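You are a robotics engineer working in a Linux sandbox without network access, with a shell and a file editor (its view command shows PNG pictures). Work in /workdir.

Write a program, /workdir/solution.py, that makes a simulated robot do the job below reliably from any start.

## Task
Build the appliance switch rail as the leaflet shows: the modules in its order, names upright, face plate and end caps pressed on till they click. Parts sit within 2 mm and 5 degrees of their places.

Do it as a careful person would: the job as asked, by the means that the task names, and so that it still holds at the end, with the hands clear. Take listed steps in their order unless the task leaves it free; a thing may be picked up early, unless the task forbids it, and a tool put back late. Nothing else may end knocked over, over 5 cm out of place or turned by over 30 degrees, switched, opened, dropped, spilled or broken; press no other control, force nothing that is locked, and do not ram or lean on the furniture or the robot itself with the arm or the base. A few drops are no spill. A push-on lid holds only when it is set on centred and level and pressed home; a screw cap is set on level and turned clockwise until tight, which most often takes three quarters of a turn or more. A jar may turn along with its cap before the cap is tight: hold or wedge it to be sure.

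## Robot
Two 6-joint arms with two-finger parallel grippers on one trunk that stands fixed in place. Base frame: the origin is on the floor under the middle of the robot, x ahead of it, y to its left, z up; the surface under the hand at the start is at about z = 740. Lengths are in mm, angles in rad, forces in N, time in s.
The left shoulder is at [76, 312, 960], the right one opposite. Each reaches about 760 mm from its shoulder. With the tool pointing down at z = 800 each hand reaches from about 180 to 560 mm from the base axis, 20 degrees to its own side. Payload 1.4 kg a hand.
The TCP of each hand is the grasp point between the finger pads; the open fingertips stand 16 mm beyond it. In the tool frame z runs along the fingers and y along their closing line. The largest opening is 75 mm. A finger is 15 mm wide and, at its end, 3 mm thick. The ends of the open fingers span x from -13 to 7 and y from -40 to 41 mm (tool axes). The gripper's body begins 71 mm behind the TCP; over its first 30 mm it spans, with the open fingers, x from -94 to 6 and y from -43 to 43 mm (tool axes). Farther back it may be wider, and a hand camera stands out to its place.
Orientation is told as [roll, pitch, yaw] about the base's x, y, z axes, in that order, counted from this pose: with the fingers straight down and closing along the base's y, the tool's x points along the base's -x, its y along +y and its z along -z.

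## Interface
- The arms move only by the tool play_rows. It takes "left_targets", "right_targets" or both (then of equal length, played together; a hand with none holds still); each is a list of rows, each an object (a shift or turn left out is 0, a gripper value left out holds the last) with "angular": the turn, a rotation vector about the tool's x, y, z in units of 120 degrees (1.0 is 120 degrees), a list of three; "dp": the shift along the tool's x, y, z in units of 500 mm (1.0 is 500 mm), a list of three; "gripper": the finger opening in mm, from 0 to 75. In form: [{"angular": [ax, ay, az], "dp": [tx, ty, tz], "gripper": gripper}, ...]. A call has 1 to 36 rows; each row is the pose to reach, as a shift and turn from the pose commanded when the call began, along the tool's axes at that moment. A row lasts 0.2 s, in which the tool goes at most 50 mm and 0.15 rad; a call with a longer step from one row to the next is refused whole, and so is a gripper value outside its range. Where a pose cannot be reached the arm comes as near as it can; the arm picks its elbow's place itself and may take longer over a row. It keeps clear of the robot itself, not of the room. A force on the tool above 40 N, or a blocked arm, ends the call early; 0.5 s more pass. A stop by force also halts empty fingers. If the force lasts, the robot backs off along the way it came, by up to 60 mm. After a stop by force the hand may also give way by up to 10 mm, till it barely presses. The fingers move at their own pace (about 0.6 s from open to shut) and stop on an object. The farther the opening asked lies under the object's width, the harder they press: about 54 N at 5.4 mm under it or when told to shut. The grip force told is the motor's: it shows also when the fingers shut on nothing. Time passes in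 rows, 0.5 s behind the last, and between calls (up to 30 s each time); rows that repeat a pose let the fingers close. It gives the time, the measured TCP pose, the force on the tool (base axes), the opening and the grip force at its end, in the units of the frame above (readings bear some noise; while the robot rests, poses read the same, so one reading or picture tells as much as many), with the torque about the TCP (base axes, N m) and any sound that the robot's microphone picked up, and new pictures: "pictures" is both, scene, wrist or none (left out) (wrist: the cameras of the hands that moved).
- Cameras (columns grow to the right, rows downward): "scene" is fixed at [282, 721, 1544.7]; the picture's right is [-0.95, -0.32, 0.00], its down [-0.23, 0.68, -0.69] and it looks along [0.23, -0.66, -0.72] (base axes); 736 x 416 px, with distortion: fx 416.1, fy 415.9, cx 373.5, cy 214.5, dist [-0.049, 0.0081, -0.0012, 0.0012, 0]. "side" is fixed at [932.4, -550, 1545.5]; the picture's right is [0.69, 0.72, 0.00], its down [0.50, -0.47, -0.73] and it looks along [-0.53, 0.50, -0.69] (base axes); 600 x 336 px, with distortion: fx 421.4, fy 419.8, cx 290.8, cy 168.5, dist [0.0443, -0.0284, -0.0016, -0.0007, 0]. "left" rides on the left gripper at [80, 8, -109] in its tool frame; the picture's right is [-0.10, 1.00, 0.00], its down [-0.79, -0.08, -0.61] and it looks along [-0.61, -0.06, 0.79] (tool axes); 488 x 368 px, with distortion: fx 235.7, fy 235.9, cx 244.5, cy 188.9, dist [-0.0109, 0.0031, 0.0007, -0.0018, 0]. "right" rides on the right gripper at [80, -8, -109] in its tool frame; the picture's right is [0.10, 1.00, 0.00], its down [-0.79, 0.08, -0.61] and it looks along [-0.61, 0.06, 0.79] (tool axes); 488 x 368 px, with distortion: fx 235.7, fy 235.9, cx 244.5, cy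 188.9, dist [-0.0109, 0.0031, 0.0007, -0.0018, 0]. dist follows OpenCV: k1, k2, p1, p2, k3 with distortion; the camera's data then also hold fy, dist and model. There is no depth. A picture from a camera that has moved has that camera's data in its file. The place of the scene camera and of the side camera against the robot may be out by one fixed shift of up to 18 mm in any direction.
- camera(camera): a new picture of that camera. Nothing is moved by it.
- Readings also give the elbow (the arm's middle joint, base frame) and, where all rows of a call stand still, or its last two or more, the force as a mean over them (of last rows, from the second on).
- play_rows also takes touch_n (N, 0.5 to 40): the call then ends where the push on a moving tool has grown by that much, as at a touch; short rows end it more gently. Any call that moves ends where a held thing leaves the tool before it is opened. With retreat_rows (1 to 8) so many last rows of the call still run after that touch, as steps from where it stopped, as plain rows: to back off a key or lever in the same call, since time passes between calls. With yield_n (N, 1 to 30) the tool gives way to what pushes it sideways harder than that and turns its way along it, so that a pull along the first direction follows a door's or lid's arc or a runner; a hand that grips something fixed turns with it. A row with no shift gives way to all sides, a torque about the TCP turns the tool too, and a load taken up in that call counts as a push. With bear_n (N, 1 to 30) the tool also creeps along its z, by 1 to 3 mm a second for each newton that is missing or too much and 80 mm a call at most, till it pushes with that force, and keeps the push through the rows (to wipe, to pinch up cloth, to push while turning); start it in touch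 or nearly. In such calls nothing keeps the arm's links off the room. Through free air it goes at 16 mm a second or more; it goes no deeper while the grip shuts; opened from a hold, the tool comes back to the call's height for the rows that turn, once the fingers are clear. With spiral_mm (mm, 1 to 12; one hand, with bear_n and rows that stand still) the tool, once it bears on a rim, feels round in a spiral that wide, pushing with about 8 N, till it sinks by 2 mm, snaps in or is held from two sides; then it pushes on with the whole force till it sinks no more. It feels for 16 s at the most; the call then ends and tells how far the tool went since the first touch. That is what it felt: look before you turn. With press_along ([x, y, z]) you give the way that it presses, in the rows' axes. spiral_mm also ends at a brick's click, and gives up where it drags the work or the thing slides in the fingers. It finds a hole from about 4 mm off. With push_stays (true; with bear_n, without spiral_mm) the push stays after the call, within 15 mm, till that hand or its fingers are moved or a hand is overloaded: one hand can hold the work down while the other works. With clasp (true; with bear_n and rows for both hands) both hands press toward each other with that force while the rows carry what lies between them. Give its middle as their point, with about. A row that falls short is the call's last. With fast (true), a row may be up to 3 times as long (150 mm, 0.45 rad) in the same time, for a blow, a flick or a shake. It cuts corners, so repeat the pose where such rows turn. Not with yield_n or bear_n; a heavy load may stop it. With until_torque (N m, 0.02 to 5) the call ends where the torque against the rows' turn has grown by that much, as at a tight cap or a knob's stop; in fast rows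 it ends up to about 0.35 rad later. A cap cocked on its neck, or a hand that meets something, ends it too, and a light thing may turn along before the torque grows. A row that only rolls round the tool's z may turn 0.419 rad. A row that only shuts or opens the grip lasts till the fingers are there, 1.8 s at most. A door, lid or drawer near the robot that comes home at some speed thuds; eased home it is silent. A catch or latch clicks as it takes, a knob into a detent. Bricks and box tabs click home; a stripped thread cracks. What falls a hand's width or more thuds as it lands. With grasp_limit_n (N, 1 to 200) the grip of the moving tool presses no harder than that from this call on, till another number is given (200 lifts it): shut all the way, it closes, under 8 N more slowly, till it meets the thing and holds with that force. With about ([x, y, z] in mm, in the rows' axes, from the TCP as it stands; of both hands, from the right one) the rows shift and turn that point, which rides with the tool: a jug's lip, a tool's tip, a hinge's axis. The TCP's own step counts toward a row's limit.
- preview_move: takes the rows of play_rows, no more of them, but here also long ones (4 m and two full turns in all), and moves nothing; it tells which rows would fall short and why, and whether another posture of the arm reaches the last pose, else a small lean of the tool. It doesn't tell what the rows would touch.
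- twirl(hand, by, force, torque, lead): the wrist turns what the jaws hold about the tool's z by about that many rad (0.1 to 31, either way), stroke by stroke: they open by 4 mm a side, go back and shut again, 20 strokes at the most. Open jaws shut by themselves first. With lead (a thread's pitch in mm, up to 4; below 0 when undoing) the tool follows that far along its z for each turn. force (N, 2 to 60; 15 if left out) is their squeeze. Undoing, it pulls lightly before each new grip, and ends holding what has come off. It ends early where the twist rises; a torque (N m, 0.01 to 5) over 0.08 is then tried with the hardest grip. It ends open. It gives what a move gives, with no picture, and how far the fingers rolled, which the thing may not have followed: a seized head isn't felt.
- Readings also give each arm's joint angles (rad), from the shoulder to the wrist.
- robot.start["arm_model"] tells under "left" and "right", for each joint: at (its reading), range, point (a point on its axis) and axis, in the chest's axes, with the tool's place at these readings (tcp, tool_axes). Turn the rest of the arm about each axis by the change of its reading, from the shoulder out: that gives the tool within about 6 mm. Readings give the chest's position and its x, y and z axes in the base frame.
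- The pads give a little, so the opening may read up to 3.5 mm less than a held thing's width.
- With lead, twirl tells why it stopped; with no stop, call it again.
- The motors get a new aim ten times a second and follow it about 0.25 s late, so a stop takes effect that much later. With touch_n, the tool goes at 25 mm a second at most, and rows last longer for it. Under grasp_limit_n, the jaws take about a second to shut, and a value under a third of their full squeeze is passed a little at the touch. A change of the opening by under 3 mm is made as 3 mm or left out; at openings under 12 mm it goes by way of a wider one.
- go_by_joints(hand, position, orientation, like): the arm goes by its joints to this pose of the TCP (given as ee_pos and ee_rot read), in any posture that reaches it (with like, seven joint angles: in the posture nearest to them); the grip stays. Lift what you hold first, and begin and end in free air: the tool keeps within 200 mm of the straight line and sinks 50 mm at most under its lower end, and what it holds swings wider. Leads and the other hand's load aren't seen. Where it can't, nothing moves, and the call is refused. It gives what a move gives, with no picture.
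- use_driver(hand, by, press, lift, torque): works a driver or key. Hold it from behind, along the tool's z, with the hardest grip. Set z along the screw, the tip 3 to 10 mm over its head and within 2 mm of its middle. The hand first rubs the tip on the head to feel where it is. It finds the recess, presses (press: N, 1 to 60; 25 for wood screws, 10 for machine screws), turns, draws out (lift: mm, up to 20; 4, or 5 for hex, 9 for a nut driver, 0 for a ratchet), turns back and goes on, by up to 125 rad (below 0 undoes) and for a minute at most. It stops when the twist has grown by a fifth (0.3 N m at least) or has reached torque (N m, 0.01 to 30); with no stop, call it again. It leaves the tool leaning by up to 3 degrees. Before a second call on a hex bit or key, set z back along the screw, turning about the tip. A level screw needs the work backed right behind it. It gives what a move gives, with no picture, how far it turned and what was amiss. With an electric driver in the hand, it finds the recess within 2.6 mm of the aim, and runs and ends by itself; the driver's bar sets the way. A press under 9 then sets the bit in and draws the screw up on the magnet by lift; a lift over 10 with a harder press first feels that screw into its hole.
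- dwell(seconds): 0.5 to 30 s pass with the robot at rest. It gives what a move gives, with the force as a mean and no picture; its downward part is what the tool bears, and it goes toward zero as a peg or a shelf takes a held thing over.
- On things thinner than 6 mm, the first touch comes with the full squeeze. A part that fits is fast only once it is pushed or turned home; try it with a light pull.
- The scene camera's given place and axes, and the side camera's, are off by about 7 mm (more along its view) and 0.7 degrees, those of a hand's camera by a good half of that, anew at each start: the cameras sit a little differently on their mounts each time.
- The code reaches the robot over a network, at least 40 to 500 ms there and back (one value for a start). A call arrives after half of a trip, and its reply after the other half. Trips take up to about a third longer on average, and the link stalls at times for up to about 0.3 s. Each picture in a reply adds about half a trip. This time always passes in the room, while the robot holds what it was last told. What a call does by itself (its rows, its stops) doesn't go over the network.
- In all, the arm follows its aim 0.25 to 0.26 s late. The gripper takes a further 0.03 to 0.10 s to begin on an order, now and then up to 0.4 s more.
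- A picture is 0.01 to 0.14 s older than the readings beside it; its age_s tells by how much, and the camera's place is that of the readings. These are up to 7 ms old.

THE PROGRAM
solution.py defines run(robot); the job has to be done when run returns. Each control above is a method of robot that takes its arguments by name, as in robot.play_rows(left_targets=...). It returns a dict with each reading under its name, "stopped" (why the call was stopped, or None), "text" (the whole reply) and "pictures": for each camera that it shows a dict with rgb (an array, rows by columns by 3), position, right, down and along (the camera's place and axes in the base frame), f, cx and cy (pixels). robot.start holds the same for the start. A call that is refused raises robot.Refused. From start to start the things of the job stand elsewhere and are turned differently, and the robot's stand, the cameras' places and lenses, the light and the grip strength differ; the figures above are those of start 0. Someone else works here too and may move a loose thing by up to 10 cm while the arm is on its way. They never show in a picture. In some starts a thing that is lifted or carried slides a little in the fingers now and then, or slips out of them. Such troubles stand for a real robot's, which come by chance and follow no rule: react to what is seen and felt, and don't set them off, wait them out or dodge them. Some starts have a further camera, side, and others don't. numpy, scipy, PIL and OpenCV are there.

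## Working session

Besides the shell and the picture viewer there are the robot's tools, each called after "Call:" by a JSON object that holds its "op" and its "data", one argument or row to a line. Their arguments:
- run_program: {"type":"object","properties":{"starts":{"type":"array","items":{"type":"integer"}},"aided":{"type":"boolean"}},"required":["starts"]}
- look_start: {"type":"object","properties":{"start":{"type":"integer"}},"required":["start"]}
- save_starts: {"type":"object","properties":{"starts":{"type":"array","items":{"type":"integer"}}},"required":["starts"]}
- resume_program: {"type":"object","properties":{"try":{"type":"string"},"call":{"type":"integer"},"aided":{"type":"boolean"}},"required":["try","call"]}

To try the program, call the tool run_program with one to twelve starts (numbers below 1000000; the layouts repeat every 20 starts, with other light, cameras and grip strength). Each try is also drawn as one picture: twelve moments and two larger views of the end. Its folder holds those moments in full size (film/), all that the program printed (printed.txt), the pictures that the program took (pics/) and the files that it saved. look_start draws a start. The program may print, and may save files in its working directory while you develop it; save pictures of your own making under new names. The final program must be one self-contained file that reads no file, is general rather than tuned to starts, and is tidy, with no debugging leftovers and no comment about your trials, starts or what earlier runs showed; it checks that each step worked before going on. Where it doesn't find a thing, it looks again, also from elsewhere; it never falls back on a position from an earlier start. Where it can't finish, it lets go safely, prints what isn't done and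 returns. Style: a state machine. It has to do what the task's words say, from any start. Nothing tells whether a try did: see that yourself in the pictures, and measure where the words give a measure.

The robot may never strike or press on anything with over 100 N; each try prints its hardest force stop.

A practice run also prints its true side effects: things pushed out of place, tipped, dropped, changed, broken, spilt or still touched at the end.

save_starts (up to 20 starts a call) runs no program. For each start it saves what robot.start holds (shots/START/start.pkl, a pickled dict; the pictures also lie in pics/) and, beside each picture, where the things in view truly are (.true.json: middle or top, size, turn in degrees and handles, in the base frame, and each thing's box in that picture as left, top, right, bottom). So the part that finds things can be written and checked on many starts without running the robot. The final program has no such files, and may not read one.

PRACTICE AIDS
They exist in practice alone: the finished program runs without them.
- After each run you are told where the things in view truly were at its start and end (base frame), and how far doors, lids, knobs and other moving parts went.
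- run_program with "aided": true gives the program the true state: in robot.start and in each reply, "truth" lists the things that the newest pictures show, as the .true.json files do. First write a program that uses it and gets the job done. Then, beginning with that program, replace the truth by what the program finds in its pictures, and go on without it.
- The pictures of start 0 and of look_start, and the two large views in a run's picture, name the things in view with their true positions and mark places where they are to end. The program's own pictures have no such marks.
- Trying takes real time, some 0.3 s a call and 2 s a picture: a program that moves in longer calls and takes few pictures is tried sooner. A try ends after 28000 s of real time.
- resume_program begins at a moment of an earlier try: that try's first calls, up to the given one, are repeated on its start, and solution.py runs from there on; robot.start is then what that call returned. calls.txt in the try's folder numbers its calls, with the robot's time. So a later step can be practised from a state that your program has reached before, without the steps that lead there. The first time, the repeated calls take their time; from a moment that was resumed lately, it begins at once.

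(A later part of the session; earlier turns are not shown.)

```bash
cd /workdir && cat src/d_belief.py src/e_arm.py
```

```text
# --------------------------------------------------------------------------- the filter

POOR_MATCH = 0.65
# Errors of an arm's readings: joint offsets, joint flex, base shift, fixed and passing twist of the tool.
ERROR_SPREAD = np.r_[0.02, 0.03, 0.05, 0.07, 0.05, 0.05, [0.04] * 6, [5.0] * 6, [0.01] * 3, [1.3] * 3, [0.004] * 3]
JOLT_SPREAD = np.r_[np.zeros(21), [3.0] * 3, [0.012] * 3]


def spread6(flat, high, tip, spin):
    """Covariance of a part's pose: mm sideways, mm up, degrees of tipping, degrees about z."""
    return np.diag(np.r_[flat, flat, high, np.radians([tip, tip, spin])] ** 2)


def in_grip(part, across, slide, rock, swing):
    """Covariance of a held part: between the pads it mostly slides toward the fingertips and swings."""
    M = adjoint(inverse(part.T))
    return M @ np.diag(np.r_[0.5 * slide, across, slide, np.radians([rock, swing, rock])] ** 2) @ M.T


def nudged(part):
    """Covariance of a part that has slid in the fingers or been pushed a little."""
    return in_grip(part, 0.3, 4.0, 0.5, 6.0) if part.holder else spread6(2.5, 0, 0, np.degrees(2 / part.shape.radius))


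def mean_match(parts):
    weights = np.sqrt([part.seen for part in parts])
    return weights @ [part.match for part in parts] / weights.sum() if weights.any() else 1.0


class Belief:
    """Joint Kalman filter over the reading errors of the arms and the poses of the parts."""

    def __init__(self):
        self.cov = np.zeros((0, 0))
        self.rows = {}
        self.parts = []

    def enter(self, thing, cov):
        """Takes a thing in, or forgets what was known about it."""
        if thing not in self.rows:
            self.rows[thing] = slice(len(self.cov), len(self.cov) + len(cov))
            self.cov = np.pad(self.cov, (0, len(cov)))
            if isinstance(thing, Part):
                self.parts.append(thing)
        rows = self.rows[thing]
        self.cov[rows], self.cov[:, rows] = 0, 0
        self.cov[rows, rows] = cov

    def forget(self, part):
        self.enter(part, np.eye(6))
        self.parts.remove(part)

    def anchor(self, board, arms, flat, spin):
        """Lets the board define the room's frame; the doubt about its place goes to both arms alike."""
        self.enter(board, spread6(0.1, 0.3, 0.02, 0.01))
        common = np.zeros((len(self.cov), 3))
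        for arm in arms:
            first = self.rows[arm].start
            common[first, 2] = arm.axes[0, 2]
            common[first + 12:first + 15] = np.c_[X, Y, np.cross(Z, arm.pivots[0] - board.T[:3, 3])]
        self.cov += common @ np.diag([flat ** 2, flat ** 2, np.radians(spin) ** 2]) @ common.T

    def attach(self, part, base, T):
        """From now on the part rides on its base, near the pose T there."""
        part.base, part.T = base, T
        self.enter(part, spread6(0.3, 0.2, 0.05, np.degrees(0.3 / part.shape.radius)))

    def loosen(self, thing, cov):
        self.cov[self.rows[thing], self.rows[thing]] += cov

    def fade(self, arm, keep, noise):
        """Lets the passing share of an arm's error decay while the arm moves."""
        rows = slice(self.rows[arm].stop - 6, self.rows[arm].stop)
        arm.error[-6:] *= keep
        self.cov[rows] *= keep
        self.cov[:, rows] *= keep
        self.cov[rows, rows] += noise

    def correct(self, step):
        for thing, rows in self.rows.items():
            thing.correct(step[rows])

    def snapshot(self):
        states = [(thing.T, thing.seen, thing.match) if isinstance(thing, Part) else thing.error.copy() for thing in self.rows]
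        return self.cov.copy(), states

    def restore(self, snapshot):
        self.cov = snapshot[0].copy()
        for thing, state in zip(self.rows, snapshot[1]):
            if isinstance(thing, Part):
                thing.T, thing.seen, thing.match = state
            else:
                thing.correct(state - thing.error)

    def observe(self, arm, view, firm=()):
        """Fits the picture. Where the fit is poor, it tries again with more freedom and keeps the best."""
        parts = [part for part in self.parts if part.holder in (None, arm)]
        scene = [part for part in parts if not part.holder]
        before = self.snapshot()
        view.gauge_light(next(part for part in parts if part.kind == "board"))
        self.update(arm, view, parts)
        best, kept = mean_match(parts), self.snapshot()
        poor = [part for part in parts if part.seen > 40 and part.match < POOR_MATCH and part not in firm
                and part.kind not in ("board", "trough") and not part.base]
        retries = [(0.01, {part: nudged(part) for part in poor})] if poor else []
        if mean_match(scene) < (0.88 if len(scene) == 1 else 0.78):
            retries += [(0.02, {arm: np.diag(JOLT_SPREAD ** 2)}), (0.04, {arm: np.diag((0.25 * ERROR_SPREAD) ** 2)})]
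        for margin, freedom in retries:
            self.restore(before)
            for thing, cov in freedom.items():
                self.loosen(thing, cov)
            self.update(arm, view, parts)
            if mean_match(parts) > best + margin:
                best, kept = mean_match(parts), self.snapshot()
        self.restore(kept)
        view.T = arm.camera

    def doubt(self, part):
        """Roughly how far, in mm, the part's edges may lie from where they are thought to be."""
        variance = np.diag(self.cov)[self.rows[part]]
        return np.sqrt(variance[:3].max() + variance[3:].max() * part.shape.radius ** 2)

    def align(self, arm, view, thing, search):
        """Moves an arm's or a part's estimate to where a search of the picture puts it, and returns the step."""
        view.T, own = arm.camera, self.rows[thing]
        J = -arm.camera_jacobian() if thing is arm else adjoint(inverse(view.T) @ thing.world)
        cov = J @ self.cov[own, own] @ J.T
        twist = search(cov)
        step = np.zeros(len(self.cov))
        step[own] = self.cov[own, own] @ J.T @ np.linalg.solve(cov + 1e-10 * np.eye(6), twist)
        self.correct(step)
        return step

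    def update(self, arm, view, parts):
        """One filter step with a picture of the arm's camera: coarse searches, then a fit to the edges."""
        rows, prior = self.rows[arm], np.linalg.inv(self.cov)
        vague = [part for part in parts if self.doubt(part) > (1.5 if part.holder else 2.5) and not part.base]
        known = [part for part in parts if not part.holder and (part.base or part) not in vague]
        if len(parts) == 1:
            total = self.align(arm, view, arm, partial(view.search_wood, *parts))
            total += self.align(arm, view, arm, lambda cov: view.search(known, parts, cov / 400, 4000))
        else:
            total = self.align(arm, view, arm, partial(view.search, known, parts))
        for thing in vague:
            riders = [part for part in parts if (part.base or part) is thing]
            total += self.align(arm, view, thing, partial(view.search, riders, parts))
        for stage, spread in enumerate((2.5, 2.0, 1.6, 1.3, 1.1, 1.1) if len(parts) > 1 else (1.6, 1.3, 1.1, 1.1)):
            view.T = arm.camera
            if stage % 2 == 0:
                shown = [(part, view.visible(part, parts)) for part in parts]
            found = []
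            for part, index in shown:
                part.seen, part.match = len(index), 0.0
                if len(index):
                    points = part.shape.points[index]
                    _, uv, normal, scale = view.edges(inverse(view.T) @ part.world, points, part.shape.along[index])
                    offset, weight = view.find_edges(uv, normal, spread)
                    part.match = np.mean((np.abs(offset) < 1) & (weight > 0.1))
                    found.append((part, points, uv + offset[:, None] * normal, normal, weight * np.minimum(scale / 1.5, 1)))
            for _ in range(2):
                information, gradient = prior.copy(), -prior @ total
                to_camera, camera_jacobian = inverse(arm.camera), arm.camera_jacobian()
                for part, points, target, normal, weight in found:
                    M = to_camera @ part.world
                    local = carry(M, points)
                    miss = ((target - view.pixels(local)) * normal).sum(1)
                    weight = 0.7 * weight / (1 + (2 * miss / spread) ** 2)
                    pull = view.pull(local, normal)
                    chain = np.zeros((6, len(prior)))
                    chain[:, self.rows[part]] = adjoint(M)
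                    if part.base:
                        chain[:, self.rows[part.base]] = adjoint(to_camera @ part.base.T)
                    if part.holder is not arm:
                        chain[:, rows] = -camera_jacobian
                    information += chain.T @ ((pull.T * weight) @ pull) @ chain
                    gradient += chain.T @ (pull.T @ (weight * miss))
                step = np.linalg.solve(information, gradient)
                total += step
                self.correct(step)
        cov = np.linalg.inv(information)
        self.cov = (cov + cov.T) / 2


# --------------------------------------------------------------------------- the arms

JOINTS = [0, 1, 3, 4, 5, 6]
STIFFNESS = np.array([80, 80, 80, 10, 10, 10]) * 1000.0
FRICTION_LAG = np.array([3.5, 17, 12, 8, 8, 7]) / 1000
BACKLASH = np.array([0.003, 0, 0, 0, 0, 0])
FLEX = np.array([0.1, 0.1, 0.04, 0.05, 0.12, 0.08])
STRAIGHTEST_ELBOW, EASY = 0.3, 0.6


class Trouble(Exception):
    """A step didn't work."""


class Lost(Trouble):
    def __init__(self, part):
        super().__init__(f"the {part.name} isn't where it was")
        self.part = part


class Arm:
    """One arm, steered in joint space with allowance for its soft, sticky joints."""

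    def __init__(self, robot, side, belief):
        self.robot, self.side, self.belief = robot, side, belief
        self.sign = 1 if side == "left" else -1
        model, chest = robot.start["arm_model"][side], np.array(robot.start["chest position"])
        self.zero = np.array(model["at"])[JOINTS]
        self.limits = np.array(model["range"])[JOINTS].T
        self.pivots = np.array(model["point"])[JOINTS] + chest
        axes = np.array(model["axis"])[JOINTS]
        self.axes = axes / np.linalg.norm(axes, axis=1, keepdims=True)
        u, _, vt = np.linalg.svd(np.array(model["tool_axes"]).T)
        self.zero_tool = pose(np.array(model["tcp"]) + chest, u @ vt)
        self.error = np.zeros(len(ERROR_SPREAD))
        belief.enter(self, np.diag(ERROR_SPREAD ** 2))
        self.sag, self.lag = np.zeros(6), FRICTION_LAG.copy()
        self.held, self.adrift, self.clicks = None, True, 0
        self.q = np.array(robot.start[side + "_joint angles"])[JOINTS]
        self.ordered, self.slack = self.q, np.zeros(6)
        self.read(robot.start)
        self.ordered, self.last_look = self.q, self.tool
        view = View(robot.start["pictures"][side])
        self.mount = fit_mount(view, side, self.opening, inverse(self.reading) @ view.T)

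    def forward(self, q):
        """Pose of the tool and its Jacobian in the base frame."""
        T, axes, pivots = np.eye(4), [], []
        for axis, pivot, angle in zip(self.axes, self.pivots, q - self.zero):
            axes.append(T[:3, :3] @ axis)
            pivots.append(carry(T, pivot))
            R = rotation(axis * angle)
            T = T @ pose(pivot - R @ pivot, R)
        T = T @ self.zero_tool
        return T, np.hstack([np.cross(axes, T[:3, 3] - np.array(pivots)), axes]).T

    def solve(self, T, q, low=-np.inf, high=np.inf):
        """Joint angles near q and within bounds for a pose of the model, and the distance that remains."""
        scale = np.array([1, 1, 1, 200, 200, 200])
        q = np.clip(q, low, high)
        for _ in range(60):
            now, J = self.forward(q)
            miss = np.r_[T[:3, 3] - now[:3, 3], rotvec_of(T[:3, :3] @ now[:3, :3].T)] * scale
            J = J * scale[:, None]
            step = np.linalg.solve(J.T @ J + 20 * np.eye(6), J.T @ miss)
            J = J * ~((q <= low) & (step < 0) | (q >= high) & (step > 0))
            step = np.linalg.solve(J.T @ J + 20 * np.eye(6), J.T @ miss)
            if np.abs(step).max() < 2e-5:
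                break
            q = np.clip(q + step * min(1, 0.3 / np.abs(step).max()), low, high)
        return q, np.linalg.norm(miss)

    def joints_for(self, T, q):
        """Joint readings at which the unloaded tool truly has the pose T, and the distance that remains."""
        offsets, base, tool = self.error[:6], self.error[12:15], self.error[15:21] + self.error[21:]
        low, high = self.limits[0] + 0.04, self.limits[1] - 0.04
        low[2] = STRAIGHTEST_ELBOW
        q, miss = self.solve(pose(-base) @ T @ inverse(from_twist(tool)), q + offsets, low + offsets, high + offsets)
        return q - offsets, miss

    def ease(self, T):
        """How far a pose is from a straight elbow and from the joints' stops; 0 if it is out of reach."""
        q, miss = self.joints_for(T, self.zero)
        return 0.0 if miss > 0.5 else min(q[2], 0.1 + 4 * np.abs(self.limits - q).min())

    def eased(self, T):
        """The pose T, leaning outward as far as is needed to reach it with ease."""
        outward = (T[:3, 3] - self.pivots[0]) * (1, 1, 0)
        axis = np.cross(outward / np.linalg.norm(outward), Z)
        best = 0.0, T
        for lean in range(0, 40, 3):
            leaning = about(T[:3, 3], turn(axis, lean)) @ T
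            ease = self.ease(leaning)
            if ease > EASY:
                return leaning
            if ease > best[0] + 0.05:
                best = ease, leaning
        return best[1]

    def correct(self, step):
        self.error += step
        self.locate()

    def locate(self):
        self.links = self.q - self.slack - (FLEX + self.error[6:12]) * self.load
        T, self.jacobian = self.forward(self.links + self.error[:6])
        self.tool = pose(self.error[12:15]) @ T @ from_twist(self.error[15:21] + self.error[21:])

    @property
    def camera(self):
        return self.tool @ self.mount

    def camera_jacobian(self):
        """Twist of the camera in its own frame for a change of each error term."""
        to_tool = adjoint(pose(R=self.tool[:3, :3].T))
        joints = to_tool @ self.jacobian
        return adjoint(inverse(self.mount)) @ np.hstack([joints, -joints * self.load, to_tool[:, :3], np.eye(6), np.eye(6)])

    def call(self, control, **arguments):
        """Calls the robot and listens: a part snaps when it latches and pops when it comes loose."""
        reply = control(**arguments)
        for line in reply["text"].split("\n"):
            if line.startswith("heard"):
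                self.clicks += line.count("snap") - line.count("pop")
        return reply

    def read(self, reply):
        roll, pitch, yaw = np.degrees(reply[self.side + "_ee_rot"])
        self.reading = pose(reply[self.side + "_ee_pos"]) @ turn(Z, yaw) @ turn(Y, pitch) @ turn(X, roll) @ DOWN
        self.q = self.solve(self.reading, np.array(reply[self.side + "_joint angles"])[JOINTS])[0]
        stretch = self.ordered - self.q - self.sag
        self.load = stretch - np.clip(stretch, -self.lag, self.lag)
        self.opening = reply[self.side + "_grip_width"]
        self.force = np.array(reply[self.side + "_ft_force"])
        self.reply = reply
        self.locate()

    def play(self, orders, grip=None):
        """Sends joint orders as rows."""
        steps = [self.ordered]
        for order in orders:
            distance, angle = gap(self.forward(steps[-1])[0], self.forward(order)[0])
            count = int(max(distance / 45, angle / 8)) + 1
            steps.extend(np.linspace(steps[-1], order, count + 1)[1:])
        for first in range(1, len(steps), 36):
            chunk, origin = steps[first:first + 36], inverse(self.forward(self.ordered)[0])
            twists = [to_twist(origin @ self.forward(order)[0]) for order in chunk]
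            rows = [{"dp": list(t[:3] / 500), "angular": list(t[3:] / np.radians(120))} for t in twists]
            if grip is not None:
                rows = [dict(row, gripper=float(grip)) for row in rows]
            reply = self.call(self.robot.play_rows, **{self.side + "_targets": rows})
            for order in chunk:
                q = np.clip(self.q, order - self.sag - self.lag, order - self.sag + self.lag)
                self.q, self.slack = q, np.clip(self.slack + q - self.q, -BACKLASH, BACKLASH)
            self.ordered = chunk[-1]
            self.read(reply)
            if reply["stopped"]:
                self.ordered, self.adrift = self.q, True
                self.read(reply)
                raise Trouble(f"the {self.side} arm was stopped: {reply['stopped']}")

    def follow(self, poses, forces=None, grip=None):
        """Leads the tool through true poses, one a row, pushing with the given forces."""
        links, orders = self.links, []
        way = np.clip((self.ordered - self.q - self.sag) / self.lag, -1, 1)
        slack = self.slack
        for k, T in enumerate(poses):
            previous, (links, miss) = links, self.joints_for(T, links)
            if miss > 25:
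                raise Trouble(f"the {self.side} hand can't reach {T[:3, 3].round()}")
            way = np.clip(way + (links - previous) / (0.1 * self.lag), -1, 1)
            slack = np.clip(slack + (links - previous) * 10, -BACKLASH, BACKLASH)
            q = links + slack
            orders.append(q + self.sag + way * self.lag)
            if forces is not None:
                orders[-1] += (1 + FLEX) * (self.forward(q)[1].T @ forces[k]) / STIFFNESS
        self.play(orders, grip)
        if forces is None and not self.adrift:
            miss = np.clip(q - self.q, -0.02, 0.02) * (np.abs(way) > 0.9)
            self.sag += 0.4 * miss
            self.lag = np.clip(self.lag + 0.15 * miss * way, 0.4 * FRICTION_LAG, 2 * FRICTION_LAG)

    def move(self, *waypoints, pace=35.0, grip=None):
        """Moves through free air along straight lines and eases into the last pose."""
        poses, start = [], self.tool
        for T in waypoints:
            distance, angle = gap(start, T)
            length = max(distance / pace, angle / min(6.5, pace / 3), 0.5)
            shares = np.arange(1, int(length) + 2) / (int(length) + 1)
            if T is waypoints[-1]:
                last = 1 - 1 / len(shares)
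                shares = np.r_[shares[:-1], 1 - (1 - last) * np.array([0.4, 0.12, 0.02, 0])]
            poses += [blend(start, T, share) for share in shares]
            start = T
        self.follow(poses, grip=grip)

    def grip(self, opening):
        self.play([self.ordered] * 3, opening)

    def bear(self, force):
        """Presses straight down with a force."""
        aim, before = self.forward(self.ordered)[0], self.force[2]
        reply = self.call(self.robot.play_rows, **{self.side + "_targets": [{"dp": [0.0, 0.0, 0.0]}] * 10},
                          bear_n=force, press_along=list(aim[:3, :3].T @ -Z))
        height = self.reading[2, 3]
        self.read(reply)
        J = self.forward(self.q)[1]
        stiffness = np.linalg.inv((J / STIFFNESS) @ J.T)[2, 2]
        crept = height - self.reading[2, 3] + (self.force[2] - before) / stiffness
        self.ordered = self.q if reply["stopped"] else self.solve(shift(z=-crept) @ aim, self.ordered)[0]
        self.read(reply)
        self.adrift = True

    def settle(self):
        """After a press the robot's aim is known only roughly; a move by the joints sets it anew."""
        if self.adrift:
            reply = self.call(self.robot.go_by_joints, hand=self.side, position=self.reply[self.side + "_ee_pos"],
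                              orientation=self.reply[self.side + "_ee_rot"], like=self.reply[self.side + "_joint angles"])
            self.ordered, self.adrift = self.q, False
            self.read(reply)

    def snap(self):
        view = View(self.call(self.robot.camera, camera=self.side)["pictures"][self.side])
        view.hide_gripper(finger_outlines(self.side, self.opening), self.mount)
        view.T = self.camera
        return view

    def look(self, touching=False):
        """Takes a picture and brings the filter up to date with it."""
        view = self.snap()
        distance, angle = gap(self.last_look, self.tool)
        keep = np.exp(-distance / 200 - angle / 50 - (0.5 if touching else 0.06))
        self.belief.fade(self, keep, np.diag(ERROR_SPREAD[-6:] ** 2) * (1 - keep ** 2))
        self.locate()
        for part in self.belief.parts:
            if part.holder:
                self.belief.loosen(part, in_grip(part, 0.05, 0.12, 0.1, 0.4))
            elif part.kind != "board" and not part.base:
                self.belief.loosen(part, spread6(0.08, 0, 0, np.degrees(0.05 / part.shape.radius)))
        self.belief.observe(self, view, [self.held] if touching else [])
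        self.last_look = self.tool
        return view
```

```bash
cd /workdir && cat src/f_find.py src/g_plan.py
```

```text
# --------------------------------------------------------------------------- finding things


def find_board(view):
    """The board's pose from a fixed camera, and how well its outline fits, from 0 to 1."""
    step, half, band = 5.0, (500.0, 800.0), 20.0
    best = 0.0, None
    wood = view.wood()
    xs, ys = (np.abs(np.arange(-h - band, h + band + 1, step)) - h for h in BOARD_HALF)
    beyond = np.maximum(xs[:, None], ys[None])
    inner, outer = (beyond < 0) & (beyond >= -band), beyond > 0
    template = (inner / inner.sum() - outer / outer.sum()).astype(np.float32)
    for yaw in np.arange(-90, 90, 1.0):
        plane = shift(500, 0, BOARD_Z) @ turn(Z, yaw)
        flat, shown = view.flatten(plane, half, step, wood)
        _, fit, _, (column, row) = cv2.minMaxLoc(cv2.matchTemplate(flat * shown, template, cv2.TM_CCORR))
        if fit > best[0]:
            best = fit, plane @ shift(*(np.array([row, column]) * step + BOARD_HALF + band - half))
    return best


# Tints against pale grey.
TINTS = {"red": (1.07, -0.2, -0.4), "yellow": (0.2, -1.0, -0.05), "green": (-0.58, -0.64, -0.18),
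         "blue": (-0.3, 0.55, -0.24), "pale": (0.02, -0.03, 0.0), "dark": (0.0, 0.02, -0.27),
         "wood": (0.13, -0.23, -0.04), "brown": (0.17, -0.24, -0.4)}


def colours_at(view, points):
    return view.sample(view.project(points)[None], view.rgb)[0].astype(float)


def colour_of(view, part, parts):
    """Name of the colour that the part's faces have in the picture; the board's wood sets the white."""
    index, shape = view.visible(part, parts), part.shape
    rays = carry(inverse(part.world), view.T[:3, 3]) - shape.points[index]
    normals = shape.normals[index]
    facing = np.einsum("nkj,nj->nk", normals, rays) > 0.3 * np.linalg.norm(rays, axis=1, keepdims=True)
    if part.kind == "cap":
        facing &= normals[..., 2] > 0.9
    inside = (shape.points[index, None] - 2.5 * normals[:, ::-1])[facing]
    if len(inside) < 10 or view.wood_tint is None:
        return None
    seen = tint(np.median(colours_at(view, carry(part.world, inside)), axis=0)) - view.wood_tint + TINTS["wood"]
    name = min(TINTS, key=lambda name: np.linalg.norm(seen - TINTS[name]))
    # The black caps gleam on top; the pale modules and the trough's inside are dark in the shade.
    return {("cap", "pale"): "dark", ("module", "dark"): "pale", ("trough", "dark"): "pale"}.get((part.kind, name), name)


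def likely_places(view, shape, plane, half, count):
    """Poses on a patch of the plane in which the shape's top outline fits the picture, best first."""
    step, pad = 1.5, int(shape.radius / 3) + 1
    top = (shape.normals[..., 2].max(1) > 0.9) & (shape.points[:, 2] > shape.high[2] - 7)
    some = np.random.default_rng(0).permutation(np.flatnonzero(top))[:100]
    points, along = shape.points[some], shape.along[some]
    flat, shown = view.flatten(plane @ shift(z=np.median(points[:, 2])), half, step, view.image)
    maps = [cv2.dilate(np.where(shown, strength, np.float32(0.1)), np.ones((3, 3)))[::2, ::2] for strength in edge_strengths(flat)]
    rows, columns = maps[0].shape
    maps = np.pad(np.array(maps), ((0, 0), (pad, pad), (pad, pad)), constant_values=0.1)
    best, best_yaw = np.zeros((2, rows, columns), np.float32)
    for yaw in np.arange(-90, 90, np.degrees(3 / shape.radius)):
        R = turn(Z, yaw)[:3, :3]
        cells = np.round((points @ R.T)[:, :2] / (2 * step)).astype(int) + pad
        directions = direction_of((along @ R.T)[:, :2] * (1, -1))
        fit = sum(maps[k, row:row + rows, column:column + columns] for k, (row, column) in zip(directions, cells))
        best_yaw[fit > best] = yaw
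        best = np.maximum(best, fit)
    peaks = np.argwhere(best == cv2.dilate(best, np.ones((3, 3))))
    peaks = peaks[np.argsort(-best[tuple(peaks.T)])[:count]]
    return [plane @ shift(*(peak * 2 * step - half)) @ turn(Z, best_yaw[tuple(peak)]) for peak in peaks]


def fit_part(views, part, parts, cov, tries):
    """Moves the part about its middle, as far as cov allows, till its edges fit the pictures."""
    middle = part.T @ pose(part.shape.centre)
    scores = [view.scorer([part], parts, middle) for view in views]
    twist = climb(lambda twists: np.mean([score(twists) for score in scores], axis=0), cov, tries)
    part.T = middle @ from_twist(twist) @ pose(-part.shape.centre)


def match_of(view, part, parts):
    """How well the part's edges fit the picture, from 0 to 1."""
    index = view.visible(part, parts)
    if len(index) < 0.25 * len(part.shape.points):
        return 0.0
    _, uv, normal, _ = view.edges(inverse(view.T) @ part.T, part.shape.points[index], part.shape.along[index])
    offset, weight = view.find_edges(uv, normal, 1.1)
    good = weight * (np.abs(offset) < 1)
    if part.shape.radius < 100:
        return good.mean()
    stretch = np.digitize(part.shape.points[index, 1], (-100, 100))
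    return np.mean([(good[stretch == k].sum() + 1) / ((stretch == k).sum() + 4) for k in range(3)])


def overlap(a, b, margin):
    """Whether two parts, seen from above, come within the margin of each other."""
    rectangles = []
    for part in (a, b):
        centre, (width, length), angle = cv2.minAreaRect(carry(part.world, part.shape.points)[:, :2].astype(np.float32))
        rectangles.append((centre, (width + margin, length + margin), angle))
    return cv2.rotatedRectangleIntersection(*rectangles)[0] != cv2.INTERSECT_NONE


def candidates(view, kind, plane, half, parts, high):
    """Parts of this kind that the picture may show on a patch of the plane, each with its match."""
    found = []
    for T in likely_places(view, SHAPES[kind], plane, half, 10 if kind in LONG else 60):
        part = Part(kind, T)
        if not any(overlap(part, other, 8 if other.kind in LONG else -6) for other in parts):
            fit_part([view], part, parts + [part], spread6(2.0, high, 0.1, np.degrees(2.5 / part.shape.radius)), 300)
            part.match = match_of(view, part, parts + [part])
            if part.match > 0.4:
                part.colour = colour_of(view, part, parts + [part])
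                found.append(part)
    return found


def find_askew(views, kind, colour, plane, parts):
    """A long part that leans on others or lies on them, or None. The last two pictures look along it."""
    shape, found = SHAPES[kind], []
    wide = np.diag(np.r_[5, 4, 6, np.radians([3, 9, 1.5])] ** 2)
    for view, height in product(views[-2:], (5, 17, 29, 41)):
        for T, lean in product(likely_places(view, shape, plane @ shift(z=height), (130, 130), 3), (-25, 0, 25)):
            part = Part(kind, T @ about(shape.high * Z, turn(Y, lean)), colour)
            fit_part(views, part, [part], wide, 800)
            fit_part(views, part, parts + [part], wide / 8, 400)
            part.match = np.mean(sorted(match_of(view, part, parts + [part]) for view in views)[-3:])
            if part.match > 0.66 and any(colour_of(view, part, parts + [part]) == colour for view in views):
                found.append(part)
    return max(found, key=lambda part: part.match, default=None)


def gland_side(views, trough):
    """1 if the black gland is at the trough's +y end, -1 if at the other, None if an end isn't in view."""
    darkness = []
    for end in (1, -1):
        points = carry(trough.T, [(x, end * y, 20) for x in (-3, 0, 3) for y in (156, 160, 164)])
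        shown = [view for view in views if view.clear(view.project(points)).all()]
        if not shown:
            return None
        darkness.append(np.median([np.median(colours_at(view, points)) for view in shown]))
    return 1 if darkness[0] < darkness[1] else -1


def upside_down(view, module):
    """Whether a coloured module shows its white window, which belongs above the name, on its -x side."""
    def whiteness(side):
        points = [(side * x, y, MODULE_HIGH) for x in (8.5, 9.5, 10.5) for y in (-3, -1, 1, 3)]
        return np.median(colours_at(view, carry(module.T, points)).min(1))

    return whiteness(-1) > 1.25 * whiteness(1)


def leaflet_drawing():
    """How dark the leaflet draws the rail from above, and the map from this picture's pixels to mm."""
    x, y = np.meshgrid(np.arange(-48, 49.0, 3), np.arange(-180, 190.0, 3), indexing="ij")
    body = (np.abs(x) < 26) & (np.abs(y) < 151)
    caps, gland = body & (np.abs(y) > 126), (np.abs(x) < 8) & (np.abs(y - 161) < 10)
    ink = (0.45 * body + 0.55 * caps + gland).astype(np.float32)
    return cv2.GaussianBlur(ink, (0, 0), 1.0), np.array([[0, 3, -48], [3, 0, -180], [0, 0, 1.0]])


def mapped(H, points):
    return cv2.perspectiveTransform(np.array([points], float), H)


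def find_drawings(view, ink):
    """Maps from the rail's mm to the pixels of whole drawings that look like it from above, best first."""
    smooth = cv2.GaussianBlur(ink, (0, 0), 2.0)
    blots = np.argwhere((smooth == cv2.dilate(smooth, np.ones((7, 7)))) & (smooth > 0.6) & (view.mask == 0))[:, ::-1]
    template, to_mm = leaflet_drawing()
    border, slots = list(product((-45, 45), np.linspace(-170, 170, 11))), list(product([0], SLOT_Y))
    found = []
    for a, b in permutations(blots, 2):
        along = (a - b) / (2 * CAP_Y)
        H = np.r_[np.c_[(along[1], -along[0]), along, (a + b) / 2], [Z]]
        paper, drawn = (view.sample(mapped(H, points), ink) for points in (border, slots))
        if 42 < np.linalg.norm(a - b) < 170 and np.median(paper) < 0.1 and drawn.min() > 0.2:
            try:
                fit, H = cv2.findTransformECC(template, ink, (H @ to_mm).astype(np.float32), cv2.MOTION_HOMOGRAPHY,
                                              (cv2.TERM_CRITERIA_COUNT | cv2.TERM_CRITERIA_EPS, 30, 1e-4), None, 1)
            except cv2.error:
                continue
            H = H @ np.linalg.inv(to_mm)
            if fit > 0.92 and view.clear(mapped(H, border)).all():
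                found.append((fit, H))
    return [H for _, H in sorted(found, key=lambda entry: -entry[0])]


def read_leaflet(view):
    """What goes into each slot, from the gland on; None if the picture doesn't show it clearly."""
    rgb = cv2.GaussianBlur(view.rgb, (0, 0), 1.0)
    shade = tint(rgb) - tint(cv2.morphologyEx(cv2.GaussianBlur(rgb, (0, 0), 1.5), cv2.MORPH_CLOSE, np.ones((31, 31))))
    ink = -shade[..., 2] / 0.3
    hues = np.array([TINTS[name][:2] for name in COLOURS])
    hues /= np.linalg.norm(hues, axis=1, keepdims=True)
    for H in find_drawings(view, ink):
        strength = view.sample(mapped(H, [(0, y) for y in SLOT_Y]), shade)[0][:, :2] @ hues.T
        slots = dict(zip(strength.argmax(0), COLOURS))
        clarity = strength.max(0).min() - np.abs(np.delete(strength, list(slots), 0)).max()
        gland, far_end = view.sample(mapped(H, [(0, 161), (0, -161)]), ink)[0]
        if len(slots) == len(COLOURS) and clarity > 0.25 and gland > far_end + 0.5:
            return [slots.get(slot, "pale") for slot in range(len(SLOT_Y))]
    return None


# --------------------------------------------------------------------------- choosing grasps

# For each kind: the fingertips' place, the hand's yaw, its tilts in order of liking (degrees),
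# the part's width there and the opening. All are for the left hand; the right one is its mirror image.
FITTING = {"grid": ((1, 0, 7), 0, (31, 34, 37), 61.1, 75),
           "module": ((0, 0, 36), -90, (10, 5, 14, 0, 18, 21), 30, 46),
           "plate": ((0, 0, 5), -90, (12, 16, 20), 54, 70),
           "cap": ((0, 0, 14.5), -90, (15, 10, 5, 20), 53, 70)}
CARRYING = {"grid": ((1, 56, 7), 0, (33, 36, 39), 61.1, 75),
            "module": ((0, 0, 36), 0, (15, 25, 35), 21, 37),
            "plate": ((-2, 103, 9.5), 0, (33, 36, 39), 43.85, 58),
            "cap": ((0, 0, 16), 0, (15, 25, 35), 23, 39)}
PRESSING = {"plate": ((0, -5, PLATE_HIGH), -90, (12, 16, 20), 0, 40),
            "cap": ((0, -5, CAP_HIGH), -90, (15, 10, 5, 20), 0, 26)}
AMPLE, SCANT = 0.85, 0.48


def raised(T, height):
    return shift(z=height) @ T


class Grasp:
    """Where an arm's tool stands in the frame of a part that leans by some degrees, and how wide the part is there."""

    def __init__(self, arm, tip, yaw, tilt, lean, width, opening, cost):
        self.arm, self.lean, self.width, self.opening, self.cost = arm, lean, width, opening, cost
        self.tip = tip + (0.25 * lean, 0, 0)
        self.T = pose(self.tip) @ turn(Y, -lean) @ pointing(yaw, tilt) @ pose(-FINGER_TIP)

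    def landing(self, part, spot):
        """The pose in which the part is let go on a spot: leaning as it was gripped, on its lower edge."""
        return spot @ about((np.sign(self.lean) * part.shape.high[0], 0, 0), turn(Y, self.lean))

    def ease(self, T):
        """How easily the arm holds a part so at the pose T."""
        return min(AMPLE, self.arm.ease(raised(T @ self.T, 10)))

    def free(self, T, others):
        """Whether the open hand keeps off the other parts while the part has the pose T."""
        points = carry(T @ self.T, hand_points(self.opening))
        for other in others:
            local = carry(inverse(other.world), points)
            if np.any(np.all((local > other.shape.low - 1.5) & (local < other.shape.high + 1.5), axis=1)):
                return False
        return True


def hand_points(opening):
    """Points on the fingers, the gripper's body and the camera, in the tool frame."""
    points = list(product((-94, -70, -45, -20, 6), (-43, -20, 0, 20, 43), (-71, -101)))
    points += product((70, 95), (-25, 0, 25), (-97, -121))
    for z, share, side in product((16.3, 10, 3, -5, -15, -30, -45), np.linspace(0, 1, 5), (1, -1)):
        back, thick = -5.3 - 0.88 * (16.3 - z), np.interp(z, (-53, -11, 16.3), (25, 7.4, 3))
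        points.append((6 + share * (back - 6), side * (opening / 2 + thick + share * (3 - thick)), z))
    return points


def grasps(table, kind, arms, turned=0, lean=0):
    tip, yaw, tilts, width, opening = table[kind]
    return [Grasp(arm, carry(turn(Z, turned), np.multiply(tip, (1, arm.sign, 1))), yaw * arm.sign + turned, tilt, lean,
                  width, opening, 0.025 * rank) for arm in arms for rank, tilt in enumerate(tilts)]


class Plan:
    """A part, how to grip it, and where to stand it if it can't go straight to its seat."""

    def __init__(self, merit, part, grasp, spot=None):
        self.merit, self.part, self.grasp, self.spot = merit, part, grasp, spot


def direct_plans(part, seat, arms, others):
    for grasp in grasps(FITTING, part.kind, arms):
        ease = min(grasp.ease(part.T), grasp.ease(seat))
        if ease > SCANT and grasp.free(part.T, others):
            yield Plan(ease - grasp.cost, part, grasp)


def free_spots(part, others, board):
    """Poses in which the part can stand on the table in front of the board."""
    places = product((170, -170), (0,)) if part.kind in LONG else product((-55, 0, 55, -120, 120), range(-135, 181, 45))
    spots = [board.T @ shift(-BOARD_HALF[0] - 53, y, TABLE_Z - BOARD_Z) @ turn(Z, yaw) for y, yaw in places]
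    return [spot for spot in spots if not any(overlap(Part(part.kind, spot), other, 15) for other in others)]


def relay_plans(part, seat, arms, others, board):
    """Ways to stand the part on a free spot, such that it can be fitted from there."""
    def usable(choice, T):
        eases = [(grasp.ease(T), grasp) for grasp in choice if grasp.free(T, others)]
        return [(ease, grasp) for ease, grasp in eases if ease > STRAIGHTEST_ELBOW]

    tables, lean = ([CARRYING], np.clip(lean_of(part.T), -30, 30)) if part.askew else ([FITTING, CARRYING], 0)
    firsts = usable([grasp for table, turned in product(tables, (0, 180)) for grasp in grasps(table, part.kind, arms, turned, lean)], part.T)
    seconds = [grasp for grasp in grasps(FITTING, part.kind, arms) if grasp.ease(seat) > SCANT]
    for spot in free_spots(part, others, board):
        onward = max((ease - grasp.cost for ease, grasp in usable(seconds, spot)), default=0)
        if onward > EASY:
            distance, angle = gap(part.T, spot)
            for ease, grasp in firsts:
                landing = grasp.landing(part, spot)
                ease = min(ease, grasp.ease(landing))
                if ease > STRAIGHTEST_ELBOW and grasp.free(landing, others):
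                    yield Plan(ease + onward - grasp.cost - distance / 5000 - angle / 1000, part, grasp, spot)
```

```bash
cd /workdir && cat src/h_hand.py; python - <<'E'
import cv2,numpy as np
d='runs/049_start4041/pics/'
ims=[cv2.imread(d+f+'.png') for f in ['088_right','097_right','101_left','117_left','138_left','207_left']]
cv2.imwrite('tmp/m.jpg',np.vstack([np.hstack(ims[:3]),np.hstack(ims[3:])]))
E
```

```text
# --------------------------------------------------------------------------- handling

FAINT_MATCH = 0.5
# Height of a carried part's underside; it allows for the arm sagging on the way.
CARRY_Z = TABLE_Z + 105


def travel(arm, goal, height, grip=None):
    """Goes to goal by way of the given height of the TCP."""
    def over(T):
        return arm.eased(raised(T, max(0.0, height - T[2, 3])))

    waypoints = [over(T) for T in (arm.tool, goal) if T[2, 3] < height - 3]
    if arm.held and arm.tool[2, 3] < height - 30:
        waypoints.insert(0, arm.eased(raised(arm.tool, 14)))
    if np.linalg.norm(arm.tool[:2, 3] - goal[:2, 3]) < 10 and gap(arm.tool, goal)[1] < 15:
        waypoints = []
    arm.move(*waypoints, arm.eased(goal), grip=grip)


def back_off(arm, height=35):
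    arm.move(arm.eased(raised(arm.tool, height)), pace=14)
    arm.settle()


def home_in(arm, goal, tolerance, part):
    """Moves and looks till the tool is at goal(), which each look may change."""
    for _ in range(4):
        arm.move(goal(), pace=14)
        view = arm.look()
        if part.match < FAINT_MATCH:
            raise Lost(part)
        distance, angle = gap(arm.tool, goal())
        if distance < tolerance and angle < 1.5:
            break
    if distance > tolerance + 2.5:
        raise Trouble(f"the {arm.side} hand doesn't get into place with the {part.name}")
    return view


def approach(arm, part, grasp):
    """Brings the open hand over a part and returns the picture from there."""
    travel(arm, raised(part.T @ grasp.T, 35), 860, grip=grasp.opening)
    view = arm.look()
    if part.match < FAINT_MATCH:
        raise Lost(part)
    if gap(arm.tool, raised(part.T @ grasp.T, 35))[0] > 5:
        view = home_in(arm, lambda: arm.eased(raised(part.T @ grasp.T, 25)), 3.0, part)
    return view


def take(arm, part, grasp):
    """Lowers the hand onto a part and grips it."""
    home_in(arm, lambda: part.T @ grasp.T, 2.2, part)
    arm.grip(0)
    if arm.opening < 5:
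        raise Lost(part)
    if abs(arm.opening - grasp.width + 1) > 3.5:
        raise Trouble(f"the fingers didn't close on the {part.name}")
    held = inverse(arm.tool) @ part.T
    closing = held[:3, :3] @ grasp.T[:3, 1]
    middle = carry(held, grasp.tip)
    part.T = shift(y=-middle[1]) @ about(middle, pose(R=rotation(np.cross(closing, Y)))) @ held
    part.holder, arm.held = arm, part
    arm.belief.enter(part, in_grip(part, 0.4, 0.6, 0.4, 0.8))


def bring(arm, T):
    """Carries the held part over the others to the pose T."""
    part = arm.held
    travel(arm, T @ inverse(part.T), CARRY_Z + arm.tool[2, 3] - part.world[2, 3])
    arm.belief.loosen(part, in_grip(part, 0.1, 0.8, 0.2, 1.2))
    arm.look()


def hover(arm, goal, tolerance):
    """Holds the part at goal() over the rail, and makes sure that the rail is there."""
    part = arm.held
    home_in(arm, lambda: goal() @ inverse(part.T), tolerance, part)
    rail = [other for other in arm.belief.parts if other.kind == "trough" or other.base]
    if mean_match(rail) < FAINT_MATCH:
        raise Lost(next(other for other in rail if not other.base))


def note_resting(arm, height, cov):
    """From now on the held part is taken to rest below the hand, level and at this height."""
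    part, now = arm.held, arm.held.world
    part.T = shift(now[0, 3], now[1, 3], height) @ turn(Z, heading(now))
    part.holder, part.askew, arm.held = None, False, None
    arm.belief.enter(part, cov)


def let_go(arm, opening, height):
    """Opens the fingers and backs off; the part stays on a level support at this height."""
    flat = 4.0 if arm.held.askew else 1.0
    note_resting(arm, height, spread6(flat, 0.2, 0.1, np.degrees(0.7 * flat / arm.held.shape.radius)))
    arm.grip(opening)
    back_off(arm)
    arm.look()


def lead(arm, stages, pushed=(0, 0, 0)):
    """Leads the held part, or else the tool, through (pose, force, rows) stages."""
    handle = arm.held.T if arm.held else np.eye(4)
    start, pushed = arm.tool @ handle, np.asarray(pushed, float)
    poses, forces = [], []
    for T, force, rows in stages:
        for share in np.arange(1, rows + 1) / rows:
            poses.append(blend(start, T, share) @ inverse(handle))
            push = pushed + (force - pushed) * share
            forces.append(np.r_[push, np.cross(carry(poses[-1], FINGER_TIP) - poses[-1][:3, 3], push)])
        start, pushed = T, force
    arm.follow(poses, forces)


def cornered(mouth, corner, back, height, roll, pitch):
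    """A part's pose with its corner lowest, drawn back from the mouth's corner by (x, y) mm."""
    side = np.sign(corner)
    lean = turn(Y, side[0] * roll) @ turn(X, -side[1] * pitch)
    return mouth @ shift(-side[0] * back[0], -side[1] * back[1], height) @ about(corner, lean)


def set_down(arm, spot, grasp):
    """Stands the held part on the table."""
    part = arm.held
    T = grasp.landing(part, spot)
    bring(arm, raised(T, 15))
    lead(arm, [(raised(T, 2), 0 * Z, 3), (raised(T, -2), -1.5 * Z, 3), (raised(T, -2), -1.5 * Z, 1)])
    lead(arm, [(part.world, 0 * Z, 2)])
    let_go(arm, grasp.opening, spot[2, 3])


def fit_grid(arm, seat, end):
    """Dips one corner of the grid into the trough, draws it against the walls and levels it."""
    corner = np.array([23.5, 125 * arm.sign, 0])

    def at(back, height, roll, pitch):
        return cornered(seat() @ shift(z=GRID_SINK), corner, back, height, roll, pitch)

    bring(arm, at((4, 5), 30, 0, 0))
    hover(arm, lambda: at((4, 5), 5, 8, 1.2), 2.0)
    across, along = (seat()[:3, :3] * np.sign(corner)).T[:2]
    lead(arm, [(at((4, 5), -5, 8, 1.2), -1.5 * Z, 5), (at((4, 0), -5, 8, 1.2), 4 * along - 1.5 * Z, 5),
               (at((4, 0), -5, 8, -0.3), 4 * along - 2 * Z, 4), (at((0, 0), -5, 8, 0), 3 * (across + along) - 2 * Z, 5),
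               (at((0, 0), -6, 0, 0), 3 * (across + along - Z), 5), (seat(), -7 * Z, 4), (seat(), -Z, 4)])


def fit_module(arm, seat, end):
    """Dips one corner of the module into its window, draws it into the window's corner and levels it."""
    corner = np.array([-17.6, 10.7 * arm.sign, 0])

    def at(back, height, roll, pitch):
        return cornered(seat() @ shift(z=MODULE_SINK), corner, (back, back), height, roll, pitch)

    bring(arm, at(4.5, 24, 6, 9))
    hover(arm, lambda: at(4.5, 5, 6, 9), 1.8)
    inward = seat()[:3, :3] @ np.sign(corner)
    lead(arm, [(at(4.5, -4, 6, 9), -1.5 * Z, 4), (at(4, -4, 6, 9), -2 * Z, 1), (at(0, -5, 6, 9), 2.5 * inward - 2 * Z, 5),
               (at(0, -8, 4, 6), 2 * inward - 2 * Z, 3), (at(0, -12, 0, 0), inward - 2 * Z, 3),
               (seat(), -2 * Z, 4), (seat(), -6 * Z, 2), (seat(), -Z, 3)])


def fit_plate(arm, seat, end):
    """Leans the plate so that the near edges of its windows slip down beside the modules' heads first."""
    def at(back, height, roll):
        return seat() @ shift(-back, 0, 12.2 + height) @ about((-15.7, 0, 11.5), turn(Y, -roll))

    bring(arm, at(2.5, 22, 8))
    hover(arm, lambda: at(2.5, 4, 8), 1.2)
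    across, along = seat()[:3, :2].T
    touching = at(2.5, -3, 8)
    lead(arm, [(at(2.5, -2, 8), -Z, 4), (touching, 2.5 * along - 2 * Z, 3), (touching, -2.5 * along - 2 * Z, 6),
               (touching, 2.5 * along - 2 * Z, 6), (touching, -2 * Z, 3), (at(0, -4, 8), 3 * across - 2 * Z, 5),
               (at(0, -6, 0), 2 * across - 3 * Z, 5), (at(0, -8, 0), -2.5 * across - 3 * Z, 5), (seat(), -3 * Z, 4)])


def fit_cap(arm, seat, end):
    """Stands the cap on its pins and zigzags it along the face plate's end till they drop into their holes."""
    def at(back, out, height):
        return seat() @ shift(back, out * end, PIN_LONG + height)

    bring(arm, at(4, 1.5, 20))
    hover(arm, lambda: at(4, 1.5, 5), 2.0)
    across, outward = seat()[:3, 0], end * seat()[:3, 1]
    zigzag = [(at(back, 1.75 * side - 0.25, -3), 2 * side * outward - 0.7 * across - 2.5 * Z, 4)
              for back, side in zip(range(4, -5, -1), cycle((-1, 1)))]
    lead(arm, [(at(4, 1.5, -2), -Z, 4), *zigzag, (at(0, 0, -5), -2.5 * Z, 4), (at(0, 0, -9), -3 * Z, 4)])


def press_on(arm, part, grasp):
    """Pushes a part down with the fingertips, harder if it doesn't click, and backs off."""
    travel(arm, raised(part.world @ grasp.T, 22), 860, grip=grasp.opening)
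    home_in(arm, lambda: raised(part.world @ grasp.T, 13), 1.8, part)
    touching, clicks, pushed = part.world @ grasp.T, arm.clicks, -18 * Z
    lead(arm, [(touching, -1.5 * Z, 5), (touching, pushed, 8), (touching, pushed, 2)])
    if arm.clicks == clicks:
        arm.bear(29)
        pushed = -25 * Z
    lead(arm, [(arm.tool, 0 * Z, 6), (arm.tool, 0 * Z, 1)], pushed)
    back_off(arm)
    arm.look()
```

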